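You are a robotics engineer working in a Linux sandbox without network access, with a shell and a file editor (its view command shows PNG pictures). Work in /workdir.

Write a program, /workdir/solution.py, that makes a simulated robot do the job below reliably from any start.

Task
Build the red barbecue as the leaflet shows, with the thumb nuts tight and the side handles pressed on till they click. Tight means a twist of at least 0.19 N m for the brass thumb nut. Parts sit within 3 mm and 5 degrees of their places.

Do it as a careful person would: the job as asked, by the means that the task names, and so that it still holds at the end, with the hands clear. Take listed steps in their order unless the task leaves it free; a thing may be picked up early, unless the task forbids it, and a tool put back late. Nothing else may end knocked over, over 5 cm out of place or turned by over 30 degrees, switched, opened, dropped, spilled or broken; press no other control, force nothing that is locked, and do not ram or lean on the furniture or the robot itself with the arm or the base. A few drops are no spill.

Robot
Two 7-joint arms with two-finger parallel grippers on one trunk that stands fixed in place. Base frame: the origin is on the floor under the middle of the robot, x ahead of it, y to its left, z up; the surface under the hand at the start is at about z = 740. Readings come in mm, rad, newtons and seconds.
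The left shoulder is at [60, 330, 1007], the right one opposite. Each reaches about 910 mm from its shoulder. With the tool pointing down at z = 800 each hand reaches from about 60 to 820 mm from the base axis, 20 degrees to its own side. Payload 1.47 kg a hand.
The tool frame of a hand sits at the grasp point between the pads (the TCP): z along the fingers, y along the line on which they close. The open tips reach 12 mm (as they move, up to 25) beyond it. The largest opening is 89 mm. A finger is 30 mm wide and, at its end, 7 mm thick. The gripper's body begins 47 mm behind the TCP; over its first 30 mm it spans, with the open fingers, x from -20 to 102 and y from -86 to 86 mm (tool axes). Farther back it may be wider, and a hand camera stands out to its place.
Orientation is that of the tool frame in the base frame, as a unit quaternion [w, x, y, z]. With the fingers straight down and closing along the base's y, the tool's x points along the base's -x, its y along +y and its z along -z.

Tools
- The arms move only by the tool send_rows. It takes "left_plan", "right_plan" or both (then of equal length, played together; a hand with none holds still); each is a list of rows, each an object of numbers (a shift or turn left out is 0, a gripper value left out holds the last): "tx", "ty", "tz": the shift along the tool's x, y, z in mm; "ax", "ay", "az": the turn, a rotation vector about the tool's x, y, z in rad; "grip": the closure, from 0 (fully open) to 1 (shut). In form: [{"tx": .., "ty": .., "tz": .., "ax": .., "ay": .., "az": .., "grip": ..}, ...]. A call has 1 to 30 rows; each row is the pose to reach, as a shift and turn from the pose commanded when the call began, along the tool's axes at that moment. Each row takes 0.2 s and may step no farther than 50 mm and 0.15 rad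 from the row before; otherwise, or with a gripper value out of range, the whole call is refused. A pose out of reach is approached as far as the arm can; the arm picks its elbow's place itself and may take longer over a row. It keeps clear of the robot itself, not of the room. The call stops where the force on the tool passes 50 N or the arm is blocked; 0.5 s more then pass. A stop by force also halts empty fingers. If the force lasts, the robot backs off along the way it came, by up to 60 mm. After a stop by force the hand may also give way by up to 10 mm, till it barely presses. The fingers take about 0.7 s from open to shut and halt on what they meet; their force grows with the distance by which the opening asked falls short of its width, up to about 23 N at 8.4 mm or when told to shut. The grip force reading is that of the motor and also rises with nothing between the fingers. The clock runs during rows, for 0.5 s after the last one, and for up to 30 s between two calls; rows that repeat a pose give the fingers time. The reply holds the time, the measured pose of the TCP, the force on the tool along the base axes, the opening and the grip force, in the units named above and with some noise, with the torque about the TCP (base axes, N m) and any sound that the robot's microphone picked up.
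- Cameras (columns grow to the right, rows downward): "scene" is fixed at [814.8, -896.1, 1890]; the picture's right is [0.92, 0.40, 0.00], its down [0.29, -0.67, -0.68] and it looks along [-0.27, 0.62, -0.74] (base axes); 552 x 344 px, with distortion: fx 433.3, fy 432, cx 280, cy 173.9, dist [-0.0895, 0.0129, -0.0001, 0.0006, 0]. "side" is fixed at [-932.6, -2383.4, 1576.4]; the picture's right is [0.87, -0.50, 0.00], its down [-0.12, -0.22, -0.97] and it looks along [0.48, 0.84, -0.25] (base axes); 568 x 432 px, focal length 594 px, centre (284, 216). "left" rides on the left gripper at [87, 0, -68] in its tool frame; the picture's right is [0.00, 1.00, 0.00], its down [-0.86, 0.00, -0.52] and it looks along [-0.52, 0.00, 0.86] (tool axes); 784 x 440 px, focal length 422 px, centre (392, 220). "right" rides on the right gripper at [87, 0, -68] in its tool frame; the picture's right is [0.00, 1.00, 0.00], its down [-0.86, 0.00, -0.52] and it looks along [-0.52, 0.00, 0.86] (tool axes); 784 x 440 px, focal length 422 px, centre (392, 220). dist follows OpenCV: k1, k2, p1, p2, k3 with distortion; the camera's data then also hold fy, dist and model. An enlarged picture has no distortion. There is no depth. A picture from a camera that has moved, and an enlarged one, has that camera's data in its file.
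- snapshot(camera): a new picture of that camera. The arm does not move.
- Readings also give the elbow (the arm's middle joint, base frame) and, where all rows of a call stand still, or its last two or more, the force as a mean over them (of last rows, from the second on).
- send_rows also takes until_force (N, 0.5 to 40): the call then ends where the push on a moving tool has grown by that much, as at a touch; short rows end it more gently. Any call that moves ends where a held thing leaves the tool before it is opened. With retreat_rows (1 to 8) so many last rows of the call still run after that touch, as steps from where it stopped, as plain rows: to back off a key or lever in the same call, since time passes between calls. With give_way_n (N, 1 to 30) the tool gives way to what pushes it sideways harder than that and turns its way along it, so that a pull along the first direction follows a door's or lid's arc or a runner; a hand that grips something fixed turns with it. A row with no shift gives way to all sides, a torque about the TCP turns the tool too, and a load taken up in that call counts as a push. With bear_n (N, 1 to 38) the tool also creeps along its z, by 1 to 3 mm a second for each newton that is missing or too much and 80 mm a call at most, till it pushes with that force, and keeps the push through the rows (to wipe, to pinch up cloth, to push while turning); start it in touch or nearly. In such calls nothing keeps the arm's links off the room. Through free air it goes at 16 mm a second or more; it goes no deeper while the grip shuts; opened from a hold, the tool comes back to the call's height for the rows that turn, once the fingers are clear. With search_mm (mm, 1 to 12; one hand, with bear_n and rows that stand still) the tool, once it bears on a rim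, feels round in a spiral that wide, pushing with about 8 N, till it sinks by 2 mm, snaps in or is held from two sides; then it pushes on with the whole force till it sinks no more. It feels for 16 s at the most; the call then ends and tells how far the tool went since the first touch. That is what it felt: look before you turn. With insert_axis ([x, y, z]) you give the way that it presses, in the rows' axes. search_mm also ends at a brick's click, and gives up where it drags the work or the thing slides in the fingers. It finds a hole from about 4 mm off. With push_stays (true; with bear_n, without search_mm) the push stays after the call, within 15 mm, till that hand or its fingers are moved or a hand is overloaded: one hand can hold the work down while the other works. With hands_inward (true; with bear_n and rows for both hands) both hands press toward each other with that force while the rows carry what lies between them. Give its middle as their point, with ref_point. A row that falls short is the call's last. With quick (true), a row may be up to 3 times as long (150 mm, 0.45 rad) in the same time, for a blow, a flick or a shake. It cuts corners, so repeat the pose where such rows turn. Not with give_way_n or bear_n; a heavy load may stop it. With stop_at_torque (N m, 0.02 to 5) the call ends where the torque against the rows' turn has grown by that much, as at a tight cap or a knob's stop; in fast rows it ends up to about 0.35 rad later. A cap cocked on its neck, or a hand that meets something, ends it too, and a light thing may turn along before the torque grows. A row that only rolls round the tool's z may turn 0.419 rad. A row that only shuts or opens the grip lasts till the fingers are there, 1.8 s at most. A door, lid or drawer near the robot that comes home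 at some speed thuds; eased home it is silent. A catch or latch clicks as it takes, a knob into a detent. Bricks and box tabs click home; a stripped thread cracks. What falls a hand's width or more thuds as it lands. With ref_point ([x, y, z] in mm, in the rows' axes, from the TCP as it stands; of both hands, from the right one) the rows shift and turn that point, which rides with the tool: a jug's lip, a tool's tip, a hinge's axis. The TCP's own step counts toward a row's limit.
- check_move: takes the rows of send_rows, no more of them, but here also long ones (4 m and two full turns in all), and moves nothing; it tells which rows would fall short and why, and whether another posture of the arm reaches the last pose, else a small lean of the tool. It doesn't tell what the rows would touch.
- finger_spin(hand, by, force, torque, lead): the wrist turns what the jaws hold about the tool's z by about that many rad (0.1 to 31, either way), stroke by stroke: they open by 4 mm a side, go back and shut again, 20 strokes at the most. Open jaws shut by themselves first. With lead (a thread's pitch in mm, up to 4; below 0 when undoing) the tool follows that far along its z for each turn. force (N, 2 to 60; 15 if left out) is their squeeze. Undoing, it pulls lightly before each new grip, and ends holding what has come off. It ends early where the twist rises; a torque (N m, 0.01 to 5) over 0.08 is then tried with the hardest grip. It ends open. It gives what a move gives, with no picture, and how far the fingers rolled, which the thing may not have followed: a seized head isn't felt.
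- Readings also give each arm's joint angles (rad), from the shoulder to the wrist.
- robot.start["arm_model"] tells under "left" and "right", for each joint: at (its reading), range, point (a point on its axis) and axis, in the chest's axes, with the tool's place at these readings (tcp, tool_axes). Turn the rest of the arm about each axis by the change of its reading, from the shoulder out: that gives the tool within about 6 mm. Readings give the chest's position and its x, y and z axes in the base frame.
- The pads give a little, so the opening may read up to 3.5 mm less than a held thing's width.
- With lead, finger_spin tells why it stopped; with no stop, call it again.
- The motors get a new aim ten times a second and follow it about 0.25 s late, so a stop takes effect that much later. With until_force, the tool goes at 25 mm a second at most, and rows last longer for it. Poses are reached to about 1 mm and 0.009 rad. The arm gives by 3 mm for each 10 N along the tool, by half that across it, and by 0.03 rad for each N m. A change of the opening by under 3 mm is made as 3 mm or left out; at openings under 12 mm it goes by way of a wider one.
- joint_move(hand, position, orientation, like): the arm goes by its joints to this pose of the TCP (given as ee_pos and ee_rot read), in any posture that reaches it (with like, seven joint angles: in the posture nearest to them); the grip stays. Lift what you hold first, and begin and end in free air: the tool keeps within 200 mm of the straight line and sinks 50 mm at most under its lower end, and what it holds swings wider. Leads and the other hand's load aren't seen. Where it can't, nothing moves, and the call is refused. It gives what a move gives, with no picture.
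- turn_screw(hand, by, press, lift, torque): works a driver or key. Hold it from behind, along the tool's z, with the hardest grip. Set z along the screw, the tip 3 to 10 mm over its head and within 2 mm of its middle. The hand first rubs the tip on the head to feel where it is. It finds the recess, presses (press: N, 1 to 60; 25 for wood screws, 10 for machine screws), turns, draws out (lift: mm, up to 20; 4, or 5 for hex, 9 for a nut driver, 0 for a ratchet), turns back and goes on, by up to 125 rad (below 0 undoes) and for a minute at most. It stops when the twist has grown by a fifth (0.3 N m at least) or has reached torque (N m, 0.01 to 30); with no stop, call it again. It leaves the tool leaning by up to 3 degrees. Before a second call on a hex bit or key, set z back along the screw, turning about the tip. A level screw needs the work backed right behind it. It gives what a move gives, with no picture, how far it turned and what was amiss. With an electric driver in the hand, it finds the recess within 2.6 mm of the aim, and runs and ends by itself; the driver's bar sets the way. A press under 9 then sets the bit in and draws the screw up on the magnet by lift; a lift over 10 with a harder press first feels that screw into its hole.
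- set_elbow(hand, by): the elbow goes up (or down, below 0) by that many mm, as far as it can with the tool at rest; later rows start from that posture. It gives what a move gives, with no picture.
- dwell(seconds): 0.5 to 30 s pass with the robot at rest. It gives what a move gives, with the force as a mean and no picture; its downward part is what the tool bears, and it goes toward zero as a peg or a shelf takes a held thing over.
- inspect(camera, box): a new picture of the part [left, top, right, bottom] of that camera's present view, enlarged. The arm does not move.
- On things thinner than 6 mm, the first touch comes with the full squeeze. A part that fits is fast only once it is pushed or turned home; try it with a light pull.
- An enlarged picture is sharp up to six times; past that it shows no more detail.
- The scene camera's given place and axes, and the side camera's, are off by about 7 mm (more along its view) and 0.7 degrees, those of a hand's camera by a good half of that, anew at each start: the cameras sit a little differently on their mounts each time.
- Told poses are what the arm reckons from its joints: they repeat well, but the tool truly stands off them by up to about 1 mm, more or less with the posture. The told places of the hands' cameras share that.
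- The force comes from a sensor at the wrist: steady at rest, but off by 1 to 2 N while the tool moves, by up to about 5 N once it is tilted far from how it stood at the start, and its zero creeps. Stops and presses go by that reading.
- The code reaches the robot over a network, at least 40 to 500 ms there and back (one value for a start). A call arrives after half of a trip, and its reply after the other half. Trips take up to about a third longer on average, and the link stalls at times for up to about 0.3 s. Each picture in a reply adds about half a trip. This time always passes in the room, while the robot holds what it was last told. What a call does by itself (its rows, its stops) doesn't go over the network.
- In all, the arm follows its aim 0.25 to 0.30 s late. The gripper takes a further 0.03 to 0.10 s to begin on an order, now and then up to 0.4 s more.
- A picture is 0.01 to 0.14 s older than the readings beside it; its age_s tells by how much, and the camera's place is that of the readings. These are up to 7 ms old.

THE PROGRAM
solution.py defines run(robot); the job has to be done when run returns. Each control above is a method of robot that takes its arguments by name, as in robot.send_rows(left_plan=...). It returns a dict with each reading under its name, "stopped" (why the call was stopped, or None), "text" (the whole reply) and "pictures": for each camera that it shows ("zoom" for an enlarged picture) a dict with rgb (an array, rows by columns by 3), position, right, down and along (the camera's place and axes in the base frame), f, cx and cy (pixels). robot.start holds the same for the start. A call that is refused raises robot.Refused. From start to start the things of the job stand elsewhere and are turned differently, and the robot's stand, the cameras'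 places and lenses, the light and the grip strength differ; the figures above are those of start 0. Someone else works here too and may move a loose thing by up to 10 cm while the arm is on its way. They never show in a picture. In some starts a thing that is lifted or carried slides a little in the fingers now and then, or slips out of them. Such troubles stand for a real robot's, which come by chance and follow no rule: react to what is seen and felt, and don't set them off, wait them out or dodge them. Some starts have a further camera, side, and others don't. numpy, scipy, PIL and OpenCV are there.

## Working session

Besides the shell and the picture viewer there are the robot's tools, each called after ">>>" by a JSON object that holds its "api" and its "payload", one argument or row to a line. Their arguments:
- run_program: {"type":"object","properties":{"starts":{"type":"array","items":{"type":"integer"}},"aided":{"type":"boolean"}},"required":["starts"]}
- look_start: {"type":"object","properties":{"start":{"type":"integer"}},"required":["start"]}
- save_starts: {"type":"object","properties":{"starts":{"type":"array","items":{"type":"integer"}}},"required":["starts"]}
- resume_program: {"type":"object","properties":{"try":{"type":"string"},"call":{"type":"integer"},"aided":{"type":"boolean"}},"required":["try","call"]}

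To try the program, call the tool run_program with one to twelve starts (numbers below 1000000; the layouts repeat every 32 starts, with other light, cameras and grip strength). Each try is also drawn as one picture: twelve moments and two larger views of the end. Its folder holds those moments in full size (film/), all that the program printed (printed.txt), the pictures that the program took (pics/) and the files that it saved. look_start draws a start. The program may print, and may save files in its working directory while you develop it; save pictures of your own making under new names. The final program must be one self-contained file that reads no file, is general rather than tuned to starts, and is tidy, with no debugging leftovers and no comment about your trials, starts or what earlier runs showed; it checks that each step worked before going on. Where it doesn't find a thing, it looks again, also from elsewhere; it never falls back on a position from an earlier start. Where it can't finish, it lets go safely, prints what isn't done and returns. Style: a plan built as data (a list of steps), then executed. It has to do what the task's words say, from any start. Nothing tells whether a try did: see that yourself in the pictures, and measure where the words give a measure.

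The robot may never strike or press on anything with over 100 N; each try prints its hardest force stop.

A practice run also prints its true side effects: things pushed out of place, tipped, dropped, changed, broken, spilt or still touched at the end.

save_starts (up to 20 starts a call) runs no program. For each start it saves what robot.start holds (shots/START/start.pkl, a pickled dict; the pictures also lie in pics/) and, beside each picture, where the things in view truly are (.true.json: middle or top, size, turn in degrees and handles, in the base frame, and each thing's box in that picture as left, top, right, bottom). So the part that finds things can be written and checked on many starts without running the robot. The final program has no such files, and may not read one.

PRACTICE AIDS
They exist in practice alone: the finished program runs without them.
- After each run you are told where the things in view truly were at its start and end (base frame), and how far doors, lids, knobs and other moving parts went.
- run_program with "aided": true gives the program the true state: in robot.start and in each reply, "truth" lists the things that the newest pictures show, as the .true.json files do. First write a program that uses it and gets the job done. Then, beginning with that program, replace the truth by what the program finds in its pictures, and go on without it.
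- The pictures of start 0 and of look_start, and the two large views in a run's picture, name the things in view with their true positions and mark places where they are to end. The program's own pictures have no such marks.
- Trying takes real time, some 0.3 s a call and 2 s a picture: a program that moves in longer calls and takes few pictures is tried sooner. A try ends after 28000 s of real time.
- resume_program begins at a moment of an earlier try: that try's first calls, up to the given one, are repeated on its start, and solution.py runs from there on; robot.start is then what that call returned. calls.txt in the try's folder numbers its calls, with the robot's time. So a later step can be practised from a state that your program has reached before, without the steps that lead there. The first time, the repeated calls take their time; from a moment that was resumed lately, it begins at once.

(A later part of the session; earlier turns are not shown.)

>>> {"api": "run_program", "payload": {
  "starts": [64,65,66,67,68,69,70,71,72,73,74,75]
}}

```text
start 64: the program ran to its end; ended at 56 s after 30 calls; force stops 0; side effects: none; picture: runs/007_start64/film.png
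truly, at the start (base frame, mm): red firebox middle [494.0, 204.0, 796.0], turned -90.0 degrees; short burner tube middle [327.0, -67.0, 749.0], turned -91.0 degrees; short heat tent middle [527.0, -207.0, 750.0], turned 0.0 degrees; narrow iron grate middle [358.0, 558.0, 746.0], turned -86.0 degrees; short burner tube middle [329.0, -120.0, 749.0], turned -92.0 degrees; short heat tent middle [618.0, -199.0, 750.0], turned 0.0 degrees; narrow iron grate middle [338.0, 717.0, 746.0], turned -86.0 degrees; short burner tube middle [361.0, -190.0, 749.0], turned 88.0 degrees; short heat tent middle [704.0, -196.0, 750.0], turned -6.0 degrees; narrow iron grate middle [610.0, 660.0, 746.0], turned -3.0 degrees; flame channel middle [278.0, 450.0, 747.0], turned 16.0 degrees; rack post middle [451.0, -258.0, 806.0], turned -91.0 degrees; flame channel middle [285.0, -16.0, 747.0], turned 0.0 degrees; rack post middle [450.0, -308.0, 806.0], turned -91.0 degrees; warming rack middle [293.0, 214.0, 748.0], turned -92.0 degrees; grease cup middle [849.0, -149.0, 761.0], turned -1.0 degrees
truly, at the end (base frame, mm): red firebox middle [494.0, 204.0, 796.0], turned -90.0 degrees; short burner tube middle [327.0, -67.0, 749.0], turned -91.0 degrees; short heat tent middle [527.0, -207.0, 750.0], turned 0.0 degrees; narrow iron grate middle [358.0, 558.0, 746.0], turned -86.0 degrees; short burner tube middle [329.0, -120.0, 749.0], turned -92.0 degrees; short heat tent middle [618.0, -199.0, 750.0], turned 0.0 degrees; narrow iron grate middle [338.0, 717.0, 746.0], turned -86.0 degrees; short burner tube middle [361.0, -190.0, 749.0], turned 88.0 degrees; short heat tent middle [704.0, -196.0, 750.0], turned -6.0 degrees; narrow iron grate middle [610.0, 660.0, 746.0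], turned -3.0 degrees; flame channel middle [278.0, 450.0, 747.0], turned 16.0 degrees; rack post middle [451.0, -258.0, 806.0], turned -91.0 degrees; flame channel middle [285.0, -16.0, 747.0], turned 0.0 degrees; rack post middle [450.0, -308.0, 806.0], turned -91.0 degrees; warming rack middle [293.0, 214.0, 748.0], turned -92.0 degrees; grease cup middle [849.0, -149.0, 761.0], turned -1.0 degrees

start 65: the program ran to its end; ended at 51 s after 30 calls; force stops 0; side effects: none; picture: runs/007_start65/film.png
truly, at the start (base frame, mm): red firebox middle [591.0, -23.0, 796.0], turned -87.0 degrees; short burner tube middle [368.0, -307.0, 749.0], turned -81.0 degrees; short heat tent middle [588.0, -492.0, 750.0], turned -3.0 degrees; narrow iron grate middle [386.0, 309.0, 746.0], turned -94.0 degrees; short burner tube middle [379.0, -375.0, 749.0], turned -85.0 degrees; short heat tent middle [681.0, -478.0, 750.0], turned -3.0 degrees; narrow iron grate middle [424.0, 467.0, 746.0], turned -90.0 degrees; short burner tube middle [365.0, -451.0, 749.0], turned -82.0 degrees; short heat tent middle [844.0, -482.0, 750.0], turned -47.0 degrees; narrow iron grate middle [635.0, 363.0, 746.0], turned -4.0 degrees; flame channel middle [339.0, 200.0, 747.0], turned 2.0 degrees; rack post middle [494.0, -523.0, 806.0], turned -88.0 degrees; flame channel middle [393.0, -104.0, 747.0], turned -110.0 degrees; rack post middle [496.0, -573.0, 806.0], turned -88.0 degrees; warming rack middle [302.0, -40.0, 748.0], turned -90.0 degrees; grease cup middle [754.0, -315.0, 761.0], turned 99.0 degrees
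truly, at the end (base frame, mm): red firebox middle [591.0, -23.0, 796.0], turned -87.0 degrees; short burner tube middle [368.0, -307.0, 749.0], turned -81.0 degrees; short heat tent middle [588.0, -492.0, 750.0], turned -3.0 degrees; narrow iron grate middle [386.0, 309.0, 746.0], turned -94.0 degrees; short burner tube middle [379.0, -375.0, 749.0], turned -85.0 degrees; short heat tent middle [681.0, -478.0, 750.0], turned -3.0 degrees; narrow iron grate middle [424.0, 467.0, 746.0], turned -90.0 degrees; short burner tube middle [365.0, -451.0, 749.0], turned -82.0 degrees; short heat tent middle [844.0, -482.0, 750.0], turned -47.0 degrees; narrow iron grate middle [635.0, 363.0, 746.0], turned -4.0 degrees; flame channel middle [339.0, 200.0, 747.0], turned 2.0 degrees; rack post middle [494.0, -523.0, 806.0], turned -88.0 degrees; flame channel middle [393.0, -104.0, 747.0], turned -110.0 degrees; rack post middle [496.0, -573.0, 806.0], turned -88.0 degrees; warming rack middle [302.0, -40.0, 748.0], turned -90.0 degrees; grease cup middle [754.0, -315.0, 761.0], turned 99.0 degrees

start 66: the program ran to its end; ended at 52 s after 30 calls; force stops 0; side effects: none; picture: runs/007_start66/film.png
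truly, at the start (base frame, mm): red firebox middle [502.0, 134.0, 796.0], turned -93.0 degrees; short burner tube middle [510.0, -145.0, 749.0], turned 87.0 degrees; short heat tent middle [537.0, -311.0, 750.0], turned 3.0 degrees; narrow iron grate middle [359.0, 466.0, 746.0], turned -89.0 degrees; short burner tube middle [377.0, -216.0, 749.0], turned -79.0 degrees; short heat tent middle [671.0, -309.0, 750.0], turned -180.0 degrees; narrow iron grate middle [343.0, 632.0, 746.0], turned -91.0 degrees; short burner tube middle [340.0, -286.0, 749.0], turned -89.0 degrees; short heat tent middle [870.0, -280.0, 750.0], turned 11.0 degrees; narrow iron grate middle [590.0, 560.0, 746.0], turned -4.0 degrees; flame channel middle [277.0, 359.0, 747.0], turned -5.0 degrees; rack post middle [450.0, -346.0, 806.0], turned -91.0 degrees; flame channel middle [229.0, -140.0, 747.0], turned 123.0 degrees; rack post middle [449.0, -396.0, 806.0], turned -91.0 degrees; warming rack middle [274.0, 129.0, 748.0], turned -92.0 degrees; grease cup middle [692.0, -154.0, 761.0], turned -93.0 degrees
truly, at the end (base frame, mm): red firebox middle [502.0, 134.0, 796.0], turned -93.0 degrees; short burner tube middle [510.0, -145.0, 749.0], turned 87.0 degrees; short heat tent middle [537.0, -311.0, 750.0], turned 3.0 degrees; narrow iron grate middle [359.0, 466.0, 746.0], turned -89.0 degrees; short burner tube middle [377.0, -216.0, 749.0], turned -79.0 degrees; short heat tent middle [671.0, -309.0, 750.0], turned -180.0 degrees; narrow iron grate middle [343.0, 632.0, 746.0], turned -91.0 degrees; short burner tube middle [340.0, -286.0, 749.0], turned -89.0 degrees; short heat tent middle [870.0, -280.0, 750.0], turned 11.0 degrees; narrow iron grate middle [590.0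, 560.0, 746.0], turned -4.0 degrees; flame channel middle [277.0, 359.0, 747.0], turned -5.0 degrees; rack post middle [450.0, -346.0, 806.0], turned -91.0 degrees; flame channel middle [229.0, -140.0, 747.0], turned 123.0 degrees; rack post middle [449.0, -396.0, 806.0], turned -91.0 degrees; warming rack middle [274.0, 129.0, 748.0], turned -92.0 degrees; grease cup middle [692.0, -154.0, 761.0], turned -93.0 degrees

start 67: the program ran to its end; ended at 53 s after 30 calls; force stops 0; side effects: none; picture: runs/007_start67/film.png
truly, at the start (base frame, mm): red firebox middle [551.0, 83.0, 796.0], turned -88.0 degrees; short burner tube middle [409.0, -212.0, 749.0], turned -92.0 degrees; short heat tent middle [579.0, -361.0, 750.0], turned 1.0 degrees; narrow iron grate middle [396.0, 410.0, 746.0], turned -94.0 degrees; short burner tube middle [397.0, -268.0, 749.0], turned -87.0 degrees; short heat tent middle [655.0, -329.0, 750.0], turned 178.0 degrees; narrow iron grate middle [397.0, 583.0, 746.0], turned -93.0 degrees; short burner tube middle [426.0, -325.0, 749.0], turned -86.0 degrees; short heat tent middle [826.0, -396.0, 750.0], turned -84.0 degrees; narrow iron grate middle [599.0, 516.0, 746.0], turned 1.0 degrees; flame channel middle [300.0, 315.0, 747.0], turned 7.0 degrees; rack post middle [500.0, -398.0, 806.0], turned -88.0 degrees; flame channel middle [313.0, -167.0, 747.0], turned -1.0 degrees; rack post middle [502.0, -448.0, 806.0], turned -88.0 degrees; warming rack middle [289.0, 76.0, 748.0], turned -89.0 degrees; grease cup middle [764.0, -188.0, 761.0], turned 50.0 degrees
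truly, at the end (base frame, mm): red firebox middle [551.0, 83.0, 796.0], turned -88.0 degrees; short burner tube middle [409.0, -212.0, 749.0], turned -92.0 degrees; short heat tent middle [579.0, -361.0, 750.0], turned 1.0 degrees; narrow iron grate middle [396.0, 410.0, 746.0], turned -94.0 degrees; short burner tube middle [397.0, -268.0, 749.0], turned -87.0 degrees; short heat tent middle [655.0, -329.0, 750.0], turned 178.0 degrees; narrow iron grate middle [397.0, 583.0, 746.0], turned -93.0 degrees; short burner tube middle [426.0, -325.0, 749.0], turned -86.0 degrees; short heat tent middle [826.0, -396.0, 750.0], turned -84.0 degrees; narrow iron grate middle [599.0, 516.0, 746.0], turned 1.0 degrees; flame channel middle [300.0, 315.0, 747.0], turned 7.0 degrees; rack post middle [500.0, -398.0, 806.0], turned -88.0 degrees; flame channel middle [313.0, -167.0, 747.0], turned -1.0 degrees; rack post middle [502.0, -448.0, 806.0], turned -88.0 degrees; warming rack middle [289.0, 76.0, 748.0], turned -89.0 degrees; grease cup middle [764.0, -188.0, 761.0], turned 50.0 degrees

start 68: the program ran to its end; ended at 53 s after 30 calls; force stops 0; side effects: none; picture: runs/007_start68/film.png
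truly, at the start (base frame, mm): red firebox middle [554.0, 65.0, 796.0], turned -90.0 degrees; short burner tube middle [419.0, -212.0, 749.0], turned -95.0 degrees; short heat tent middle [579.0, -345.0, 750.0], turned -1.0 degrees; narrow iron grate middle [428.0, 378.0, 746.0], turned -90.0 degrees; short burner tube middle [391.0, -266.0, 749.0], turned -92.0 degrees; short heat tent middle [689.0, -369.0, 750.0], turned 12.0 degrees; narrow iron grate middle [397.0, 530.0, 746.0], turned -80.0 degrees; short burner tube middle [410.0, -326.0, 749.0], turned -98.0 degrees; short heat tent middle [863.0, -361.0, 750.0], turned -175.0 degrees; narrow iron grate middle [644.0, 470.0, 746.0], turned 3.0 degrees; flame channel middle [373.0, 201.0, 747.0], turned -90.0 degrees; rack post middle [491.0, -404.0, 806.0], turned -87.0 degrees; flame channel middle [279.0, -168.0, 747.0], turned 86.0 degrees; rack post middle [494.0, -454.0, 806.0], turned -87.0 degrees; warming rack middle [310.0, 104.0, 748.0], turned -89.0 degrees; grease cup middle [760.0, -189.0, 761.0], turned -85.0 degrees
truly, at the end (base frame, mm): red firebox middle [554.0, 65.0, 796.0], turned -90.0 degrees; short burner tube middle [419.0, -212.0, 749.0], turned -95.0 degrees; short heat tent middle [579.0, -345.0, 750.0], turned -1.0 degrees; narrow iron grate middle [428.0, 378.0, 746.0], turned -90.0 degrees; short burner tube middle [391.0, -266.0, 749.0], turned -92.0 degrees; short heat tent middle [689.0, -369.0, 750.0], turned 12.0 degrees; narrow iron grate middle [397.0, 530.0, 746.0], turned -80.0 degrees; short burner tube middle [410.0, -326.0, 749.0], turned -98.0 degrees; short heat tent middle [863.0, -361.0, 750.0], turned -175.0 degrees; narrow iron grate middle [644.0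, 470.0, 746.0], turned 3.0 degrees; flame channel middle [373.0, 201.0, 747.0], turned -90.0 degrees; rack post middle [491.0, -404.0, 806.0], turned -87.0 degrees; flame channel middle [279.0, -168.0, 747.0], turned 86.0 degrees; rack post middle [494.0, -454.0, 806.0], turned -87.0 degrees; warming rack middle [310.0, 104.0, 748.0], turned -89.0 degrees; grease cup middle [760.0, -189.0, 761.0], turned -85.0 degrees

start 69: the program ran to its end; ended at 52 s after 30 calls; force stops 0; side effects: none; picture: runs/007_start69/film.png
truly, at the start (base frame, mm): red firebox middle [516.0, 12.0, 796.0], turned -93.0 degrees; short burner tube middle [343.0, -263.0, 749.0], turned -89.0 degrees; short heat tent middle [526.0, -437.0, 750.0], turned -173.0 degrees; narrow iron grate middle [370.0, 350.0, 746.0], turned -94.0 degrees; short burner tube middle [358.0, -321.0, 749.0], turned -88.0 degrees; short heat tent middle [616.0, -397.0, 750.0], turned -1.0 degrees; narrow iron grate middle [352.0, 534.0, 746.0], turned -97.0 degrees; short burner tube middle [364.0, -399.0, 749.0], turned -89.0 degrees; short heat tent middle [795.0, -383.0, 750.0], turned 58.0 degrees; narrow iron grate middle [579.0, 419.0, 746.0], turned 0.0 degrees; flame channel middle [281.0, 261.0, 747.0], turned -3.0 degrees; rack post middle [439.0, -457.0, 806.0], turned -90.0 degrees; flame channel middle [277.0, -215.0, 747.0], turned 1.0 degrees; rack post middle [439.0, -507.0, 806.0], turned -90.0 degrees; warming rack middle [293.0, 26.0, 748.0], turned -84.0 degrees; grease cup middle [724.0, -224.0, 761.0], turned -178.0 degrees
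truly, at the end (base frame, mm): red firebox middle [516.0, 12.0, 796.0], turned -93.0 degrees; short burner tube middle [343.0, -263.0, 749.0], turned -89.0 degrees; short heat tent middle [526.0, -437.0, 750.0], turned -173.0 degrees; narrow iron grate middle [370.0, 350.0, 746.0], turned -94.0 degrees; short burner tube middle [358.0, -321.0, 749.0], turned -88.0 degrees; short heat tent middle [616.0, -397.0, 750.0], turned -1.0 degrees; narrow iron grate middle [352.0, 534.0, 746.0], turned -97.0 degrees; short burner tube middle [364.0, -399.0, 749.0], turned -89.0 degrees; short heat tent middle [795.0, -383.0, 750.0], turned 58.0 degrees; narrow iron grate middle [579.0, 419.0, 746.0], turned 0.0 degrees; flame channel middle [281.0, 261.0, 747.0], turned -3.0 degrees; rack post middle [439.0, -457.0, 806.0], turned -90.0 degrees; flame channel middle [277.0, -215.0, 747.0], turned 1.0 degrees; rack post middle [439.0, -507.0, 806.0], turned -90.0 degrees; warming rack middle [293.0, 26.0, 748.0], turned -84.0 degrees; grease cup middle [724.0, -224.0, 761.0], turned -178.0 degrees

start 70: the program ran to its end; ended at 50 s after 30 calls; force stops 0; side effects: none; picture: runs/007_start70/film.png
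truly, at the start (base frame, mm): red firebox middle [554.0, 75.0, 796.0], turned -91.0 degrees; short burner tube middle [328.0, -214.0, 749.0], turned -88.0 degrees; short heat tent middle [540.0, -390.0, 750.0], turned -1.0 degrees; narrow iron grate middle [337.0, 403.0, 746.0], turned -89.0 degrees; short burner tube middle [321.0, -271.0, 749.0], turned -86.0 degrees; short heat tent middle [615.0, -361.0, 750.0], turned 0.0 degrees; narrow iron grate middle [380.0, 538.0, 746.0], turned -90.0 degrees; short burner tube middle [333.0, -328.0, 749.0], turned -90.0 degrees; short heat tent middle [809.0, -413.0, 750.0], turned 140.0 degrees; narrow iron grate middle [592.0, 473.0, 746.0], turned 7.0 degrees; flame channel middle [291.0, 314.0, 747.0], turned -6.0 degrees; rack post middle [448.0, -396.0, 806.0], turned -87.0 degrees; flame channel middle [280.0, -164.0, 747.0], turned -5.0 degrees; rack post middle [451.0, -446.0, 806.0], turned -87.0 degrees; warming rack middle [282.0, 76.0, 748.0], turned -95.0 degrees; grease cup middle [749.0, -167.0, 761.0], turned -73.0 degrees
truly, at the end (base frame, mm): red firebox middle [554.0, 75.0, 796.0], turned -91.0 degrees; short burner tube middle [328.0, -214.0, 749.0], turned -88.0 degrees; short heat tent middle [540.0, -390.0, 750.0], turned -1.0 degrees; narrow iron grate middle [337.0, 403.0, 746.0], turned -89.0 degrees; short burner tube middle [321.0, -271.0, 749.0], turned -86.0 degrees; short heat tent middle [615.0, -361.0, 750.0], turned 0.0 degrees; narrow iron grate middle [380.0, 538.0, 746.0], turned -90.0 degrees; short burner tube middle [333.0, -328.0, 749.0], turned -90.0 degrees; short heat tent middle [809.0, -413.0, 750.0], turned 140.0 degrees; narrow iron grate middle [592.0, 473.0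, 746.0], turned 7.0 degrees; flame channel middle [291.0, 314.0, 747.0], turned -6.0 degrees; rack post middle [448.0, -396.0, 806.0], turned -87.0 degrees; flame channel middle [280.0, -164.0, 747.0], turned -5.0 degrees; rack post middle [451.0, -446.0, 806.0], turned -87.0 degrees; warming rack middle [282.0, 76.0, 748.0], turned -95.0 degrees; grease cup middle [749.0, -167.0, 761.0], turned -73.0 degrees

start 71: the program ran to its end; ended at 54 s after 30 calls; force stops 0; side effects: none; picture: runs/007_start71/film.png
truly, at the start (base frame, mm): red firebox middle [553.0, 84.0, 796.0], turned -89.0 degrees; short burner tube middle [361.0, -229.0, 749.0], turned -91.0 degrees; short heat tent middle [527.0, -365.0, 750.0], turned 0.0 degrees; narrow iron grate middle [378.0, 399.0, 746.0], turned -95.0 degrees; short burner tube middle [346.0, -281.0, 749.0], turned -90.0 degrees; short heat tent middle [631.0, -497.0, 750.0], turned 0.0 degrees; narrow iron grate middle [353.0, 579.0, 746.0], turned -86.0 degrees; short burner tube middle [328.0, -331.0, 749.0], turned -89.0 degrees; short heat tent middle [808.0, -302.0, 750.0], turned 173.0 degrees; narrow iron grate middle [586.0, 492.0, 746.0], turned 0.0 degrees; flame channel middle [221.0, 336.0, 747.0], turned 87.0 degrees; rack post middle [433.0, -408.0, 806.0], turned -90.0 degrees; flame channel middle [311.0, -163.0, 747.0], turned 5.0 degrees; rack post middle [433.0, -458.0, 806.0], turned -90.0 degrees; warming rack middle [300.0, 76.0, 748.0], turned -86.0 degrees; grease cup middle [677.0, -270.0, 761.0], turned 145.0 degrees
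truly, at the end (base frame, mm): red firebox middle [553.0, 84.0, 796.0], turned -89.0 degrees; short burner tube middle [361.0, -229.0, 749.0], turned -91.0 degrees; short heat tent middle [527.0, -365.0, 750.0], turned 0.0 degrees; narrow iron grate middle [378.0, 399.0, 746.0], turned -95.0 degrees; short burner tube middle [346.0, -281.0, 749.0], turned -90.0 degrees; short heat tent middle [631.0, -497.0, 750.0], turned 0.0 degrees; narrow iron grate middle [353.0, 579.0, 746.0], turned -86.0 degrees; short burner tube middle [328.0, -331.0, 749.0], turned -89.0 degrees; short heat tent middle [808.0, -302.0, 750.0], turned 173.0 degrees; narrow iron grate middle [586.0, 492.0, 746.0], turned 0.0 degrees; flame channel middle [221.0, 336.0, 747.0], turned 87.0 degrees; rack post middle [433.0, -408.0, 806.0], turned -90.0 degrees; flame channel middle [311.0, -163.0, 747.0], turned 5.0 degrees; rack post middle [433.0, -458.0, 806.0], turned -90.0 degrees; warming rack middle [300.0, 76.0, 748.0], turned -86.0 degrees; grease cup middle [677.0, -270.0, 761.0], turned 145.0 degrees

start 72: the program ran to its end; ended at 56 s after 30 calls; force stops 0; side effects: none; picture: runs/007_start72/film.png
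truly, at the start (base frame, mm): red firebox middle [566.0, -35.0, 796.0], turned -96.0 degrees; short burner tube middle [373.0, -315.0, 749.0], turned -93.0 degrees; short heat tent middle [578.0, -434.0, 750.0], turned -3.0 degrees; narrow iron grate middle [416.0, 313.0, 746.0], turned -94.0 degrees; short burner tube middle [382.0, -380.0, 749.0], turned -93.0 degrees; short heat tent middle [671.0, -432.0, 750.0], turned -5.0 degrees; narrow iron grate middle [379.0, 476.0, 746.0], turned -90.0 degrees; short burner tube middle [369.0, -444.0, 749.0], turned -90.0 degrees; short heat tent middle [836.0, -496.0, 750.0], turned 128.0 degrees; narrow iron grate middle [629.0, 369.0, 746.0], turned 0.0 degrees; flame channel middle [325.0, 213.0, 747.0], turned 2.0 degrees; rack post middle [487.0, -507.0, 806.0], turned -83.0 degrees; flame channel middle [329.0, -264.0, 747.0], turned 0.0 degrees; rack post middle [493.0, -557.0, 806.0], turned -83.0 degrees; warming rack middle [326.0, -17.0, 748.0], turned -91.0 degrees; grease cup middle [854.0, -351.0, 761.0], turned -142.0 degrees
truly, at the end (base frame, mm): red firebox middle [566.0, -35.0, 796.0], turned -96.0 degrees; short burner tube middle [373.0, -315.0, 749.0], turned -93.0 degrees; short heat tent middle [578.0, -434.0, 750.0], turned -3.0 degrees; narrow iron grate middle [416.0, 313.0, 746.0], turned -94.0 degrees; short burner tube middle [382.0, -380.0, 749.0], turned -93.0 degrees; short heat tent middle [671.0, -432.0, 750.0], turned -5.0 degrees; narrow iron grate middle [379.0, 476.0, 746.0], turned -90.0 degrees; short burner tube middle [369.0, -444.0, 749.0], turned -90.0 degrees; short heat tent middle [836.0, -496.0, 750.0], turned 128.0 degrees; narrow iron grate middle [629.0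, 369.0, 746.0], turned 0.0 degrees; flame channel middle [325.0, 213.0, 747.0], turned 2.0 degrees; rack post middle [487.0, -507.0, 806.0], turned -83.0 degrees; flame channel middle [329.0, -264.0, 747.0], turned 0.0 degrees; rack post middle [493.0, -557.0, 806.0], turned -83.0 degrees; warming rack middle [326.0, -17.0, 748.0], turned -91.0 degrees; grease cup middle [854.0, -351.0, 761.0], turned -142.0 degrees

start 73: the program ran to its end; ended at 53 s after 30 calls; force stops 0; side effects: none; picture: runs/007_start73/film.png
truly, at the start (base frame, mm): red firebox middle [578.0, 107.0, 796.0], turned -96.0 degrees; short burner tube middle [499.0, -170.0, 749.0], turned 91.0 degrees; short heat tent middle [579.0, -311.0, 750.0], turned 1.0 degrees; narrow iron grate middle [393.0, 445.0, 746.0], turned -97.0 degrees; short burner tube middle [404.0, -232.0, 749.0], turned -95.0 degrees; short heat tent middle [671.0, -338.0, 750.0], turned 1.0 degrees; narrow iron grate middle [415.0, 628.0, 746.0], turned -94.0 degrees; short burner tube middle [425.0, -292.0, 749.0], turned -87.0 degrees; short heat tent middle [784.0, -350.0, 750.0], turned 159.0 degrees; narrow iron grate middle [810.0, 513.0, 746.0], turned -103.0 degrees; flame channel middle [376.0, 283.0, 747.0], turned 79.0 degrees; rack post middle [498.0, -366.0, 806.0], turned -93.0 degrees; flame channel middle [375.0, 6.0, 747.0], turned 99.0 degrees; rack post middle [495.0, -416.0, 806.0], turned -93.0 degrees; warming rack middle [309.0, 124.0, 748.0], turned -90.0 degrees; grease cup middle [844.0, -147.0, 761.0], turned 144.0 degrees
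truly, at the end (base frame, mm): red firebox middle [578.0, 107.0, 796.0], turned -96.0 degrees; short burner tube middle [499.0, -170.0, 749.0], turned 91.0 degrees; short heat tent middle [579.0, -311.0, 750.0], turned 1.0 degrees; narrow iron grate middle [393.0, 445.0, 746.0], turned -97.0 degrees; short burner tube middle [404.0, -232.0, 749.0], turned -95.0 degrees; short heat tent middle [671.0, -338.0, 750.0], turned 1.0 degrees; narrow iron grate middle [415.0, 628.0, 746.0], turned -94.0 degrees; short burner tube middle [425.0, -292.0, 749.0], turned -87.0 degrees; short heat tent middle [784.0, -350.0, 750.0], turned 159.0 degrees; narrow iron grate middle [810.0, 513.0, 746.0], turned -103.0 degrees; flame channel middle [376.0, 283.0, 747.0], turned 79.0 degrees; rack post middle [498.0, -366.0, 806.0], turned -93.0 degrees; flame channel middle [375.0, 6.0, 747.0], turned 99.0 degrees; rack post middle [495.0, -416.0, 806.0], turned -93.0 degrees; warming rack middle [309.0, 124.0, 748.0], turned -90.0 degrees; grease cup middle [844.0, -147.0, 761.0], turned 144.0 degrees

start 74: the program ran to its end; ended at 51 s after 30 calls; force stops 0; side effects: none; picture: runs/007_start74/film.png
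truly, at the start (base frame, mm): red firebox middle [514.0, 176.0, 796.0], turned -95.0 degrees; short burner tube middle [388.0, -110.0, 749.0], turned -98.0 degrees; short heat tent middle [530.0, -290.0, 750.0], turned 5.0 degrees; narrow iron grate middle [377.0, 517.0, 746.0], turned -94.0 degrees; short burner tube middle [357.0, -181.0, 749.0], turned -95.0 degrees; short heat tent middle [615.0, -261.0, 750.0], turned 0.0 degrees; narrow iron grate middle [330.0, 686.0, 746.0], turned -93.0 degrees; short burner tube middle [321.0, -242.0, 749.0], turned -85.0 degrees; short heat tent middle [783.0, -307.0, 750.0], turned -79.0 degrees; narrow iron grate middle [583.0, 590.0, 746.0], turned 2.0 degrees; flame channel middle [272.0, 422.0, 747.0], turned 9.0 degrees; rack post middle [439.0, -307.0, 806.0], turned -90.0 degrees; flame channel middle [201.0, -156.0, 747.0], turned 104.0 degrees; rack post middle [439.0, -357.0, 806.0], turned -90.0 degrees; warming rack middle [262.0, 171.0, 748.0], turned -82.0 degrees; grease cup middle [715.0, -152.0, 761.0], turned 48.0 degrees
truly, at the end (base frame, mm): red firebox middle [514.0, 176.0, 796.0], turned -95.0 degrees; short burner tube middle [388.0, -110.0, 749.0], turned -98.0 degrees; short heat tent middle [530.0, -290.0, 750.0], turned 5.0 degrees; narrow iron grate middle [377.0, 517.0, 746.0], turned -94.0 degrees; short burner tube middle [357.0, -181.0, 749.0], turned -95.0 degrees; short heat tent middle [615.0, -261.0, 750.0], turned 0.0 degrees; narrow iron grate middle [330.0, 686.0, 746.0], turned -93.0 degrees; short burner tube middle [321.0, -242.0, 749.0], turned -85.0 degrees; short heat tent middle [783.0, -307.0, 750.0], turned -79.0 degrees; narrow iron grate middle [583.0, 590.0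, 746.0], turned 2.0 degrees; flame channel middle [272.0, 422.0, 747.0], turned 9.0 degrees; rack post middle [439.0, -307.0, 806.0], turned -90.0 degrees; flame channel middle [201.0, -156.0, 747.0], turned 104.0 degrees; rack post middle [439.0, -357.0, 806.0], turned -90.0 degrees; warming rack middle [262.0, 171.0, 748.0], turned -82.0 degrees; grease cup middle [715.0, -152.0, 761.0], turned 48.0 degrees

start 75: the program ran to its end; ended at 50 s after 30 calls; force stops 0; side effects: none; picture: runs/007_start75/film.png
truly, at the start (base frame, mm): red firebox middle [510.0, 47.0, 796.0], turned -89.0 degrees; short burner tube middle [357.0, -222.0, 749.0], turned -94.0 degrees; short heat tent middle [539.0, -333.0, 750.0], turned 2.0 degrees; narrow iron grate middle [353.0, 398.0, 746.0], turned 79.0 degrees; short burner tube middle [367.0, -277.0, 749.0], turned -91.0 degrees; short heat tent middle [615.0, -361.0, 750.0], turned 0.0 degrees; narrow iron grate middle [361.0, 578.0, 746.0], turned 78.0 degrees; short burner tube middle [340.0, -336.0, 749.0], turned -89.0 degrees; short heat tent middle [780.0, -361.0, 750.0], turned -7.0 degrees; narrow iron grate middle [575.0, 466.0, 746.0], turned 2.0 degrees; flame channel middle [261.0, 296.0, 747.0], turned 180.0 degrees; rack post middle [426.0, -413.0, 806.0], turned -96.0 degrees; flame channel middle [259.0, -170.0, 747.0], turned 1.0 degrees; rack post middle [421.0, -463.0, 806.0], turned -96.0 degrees; warming rack middle [247.0, 60.0, 748.0], turned 100.0 degrees; grease cup middle [765.0, -187.0, 761.0], turned -15.0 degrees
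truly, at the end (base frame, mm): red firebox middle [510.0, 47.0, 796.0], turned -89.0 degrees; short burner tube middle [357.0, -222.0, 749.0], turned -94.0 degrees; short heat tent middle [539.0, -333.0, 750.0], turned 2.0 degrees; narrow iron grate middle [353.0, 398.0, 746.0], turned 79.0 degrees; short burner tube middle [367.0, -277.0, 749.0], turned -91.0 degrees; short heat tent middle [615.0, -361.0, 750.0], turned 0.0 degrees; narrow iron grate middle [361.0, 578.0, 746.0], turned 78.0 degrees; short burner tube middle [340.0, -336.0, 749.0], turned -89.0 degrees; short heat tent middle [780.0, -361.0, 750.0], turned -7.0 degrees; narrow iron grate middle [575.0, 466.0, 746.0], turned 2.0 degrees; flame channel middle [261.0, 296.0, 747.0], turned 180.0 degrees; rack post middle [426.0, -413.0, 806.0], turned -96.0 degrees; flame channel middle [259.0, -170.0, 747.0], turned 1.0 degrees; rack post middle [421.0, -463.0, 806.0], turned -96.0 degrees; warming rack middle [247.0, 60.0, 748.0], turned 100.0 degrees; grease cup middle [765.0, -187.0, 761.0], turned -15.0 degrees
```

```bash
cd /workdir && ls -la . src dev runs
```

```text
.:
total 44
drwxr-xr-x  9 agent agent 4096 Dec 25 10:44 .
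drwxr-xr-x 22 root  root  4096 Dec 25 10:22 ..
drwxr-xr-x  3 agent agent 4096 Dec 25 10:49 dev
drwxr-xr-x  2 agent agent 4096 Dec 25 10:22 pics
drwxr-xr-x 18 agent agent 4096 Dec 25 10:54 runs
drwxr-xr-x 34 agent agent 4096 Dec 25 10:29 shots
-rw-r--r--  1 agent agent 1121 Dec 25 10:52 solution.py
drwxr-xr-x  2 agent agent 4096 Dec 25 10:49 src
drwxr-xr-x  3 agent agent 4096 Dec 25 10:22 start0
drwxr-xr-x  2 agent agent 4096 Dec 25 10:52 tmp

dev:
total 48
drwxr-xr-x 3 agent agent 4096 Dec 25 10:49 .
drwxr-xr-x 9 agent agent 4096 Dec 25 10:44 ..
drwxr-xr-x 2 agent agent 4096 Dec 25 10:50 __pycache__
-rw-r--r-- 1 agent agent 3828 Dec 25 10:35 ba.py
-rw-r--r-- 1 agent agent 4260 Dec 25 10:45 fbmodel.py
-rw-r--r-- 1 agent agent 4762 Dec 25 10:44 offl.py
-rw-r--r-- 1 agent agent 1050 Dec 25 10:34 sheet.py
-rw-r--r-- 1 agent agent  577 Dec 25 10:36 tri.py
-rw-r--r-- 1 agent agent 2528 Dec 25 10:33 xlib.py
-rw-r--r-- 1 agent agent 1023 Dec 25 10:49 ylib.py

runs:
total 72
drwxr-xr-x 18 agent agent 4096 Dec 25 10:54 .
drwxr-xr-x  9 agent agent 4096 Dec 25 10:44 ..
drwxr-xr-x  4 agent agent 4096 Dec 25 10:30 003_start0
drwxr-xr-x  4 agent agent 4096 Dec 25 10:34 004_start0
drwxr-xr-x  4 agent agent 4096 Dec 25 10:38 005_start0
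drwxr-xr-x  4 agent agent 4096 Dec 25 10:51 006_start32
drwxr-xr-x  4 agent agent 4096 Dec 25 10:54 007_start64
drwxr-xr-x  4 agent agent 4096 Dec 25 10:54 007_start65
drwxr-xr-x  4 agent agent 4096 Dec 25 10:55 007_start66
drwxr-xr-x  4 agent agent 4096 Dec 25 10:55 007_start67
drwxr-xr-x  4 agent agent 4096 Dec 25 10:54 007_start68
drwxr-xr-x  4 agent agent 4096 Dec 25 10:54 007_start69
drwxr-xr-x  4 agent agent 4096 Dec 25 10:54 007_start70
drwxr-xr-x  4 agent agent 4096 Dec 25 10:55 007_start71
drwxr-xr-x  4 agent agent 4096 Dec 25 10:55 007_start72
drwxr-xr-x  4 agent agent 4096 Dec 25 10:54 007_start73
drwxr-xr-x  4 agent agent 4096 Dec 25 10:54 007_start74
drwxr-xr-x  4 agent agent 4096 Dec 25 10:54 007_start75

src:
total 32
drwxr-xr-x 2 agent agent 4096 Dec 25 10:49 .
drwxr-xr-x 9 agent agent 4096 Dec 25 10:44 ..
-rw-r--r-- 1 agent agent 7454 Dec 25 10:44 10_geometry.py
-rw-r--r-- 1 agent agent 4359 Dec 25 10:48 30_kinematics.py
-rw-r--r-- 1 agent agent 4112 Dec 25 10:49 40_arms.py
```

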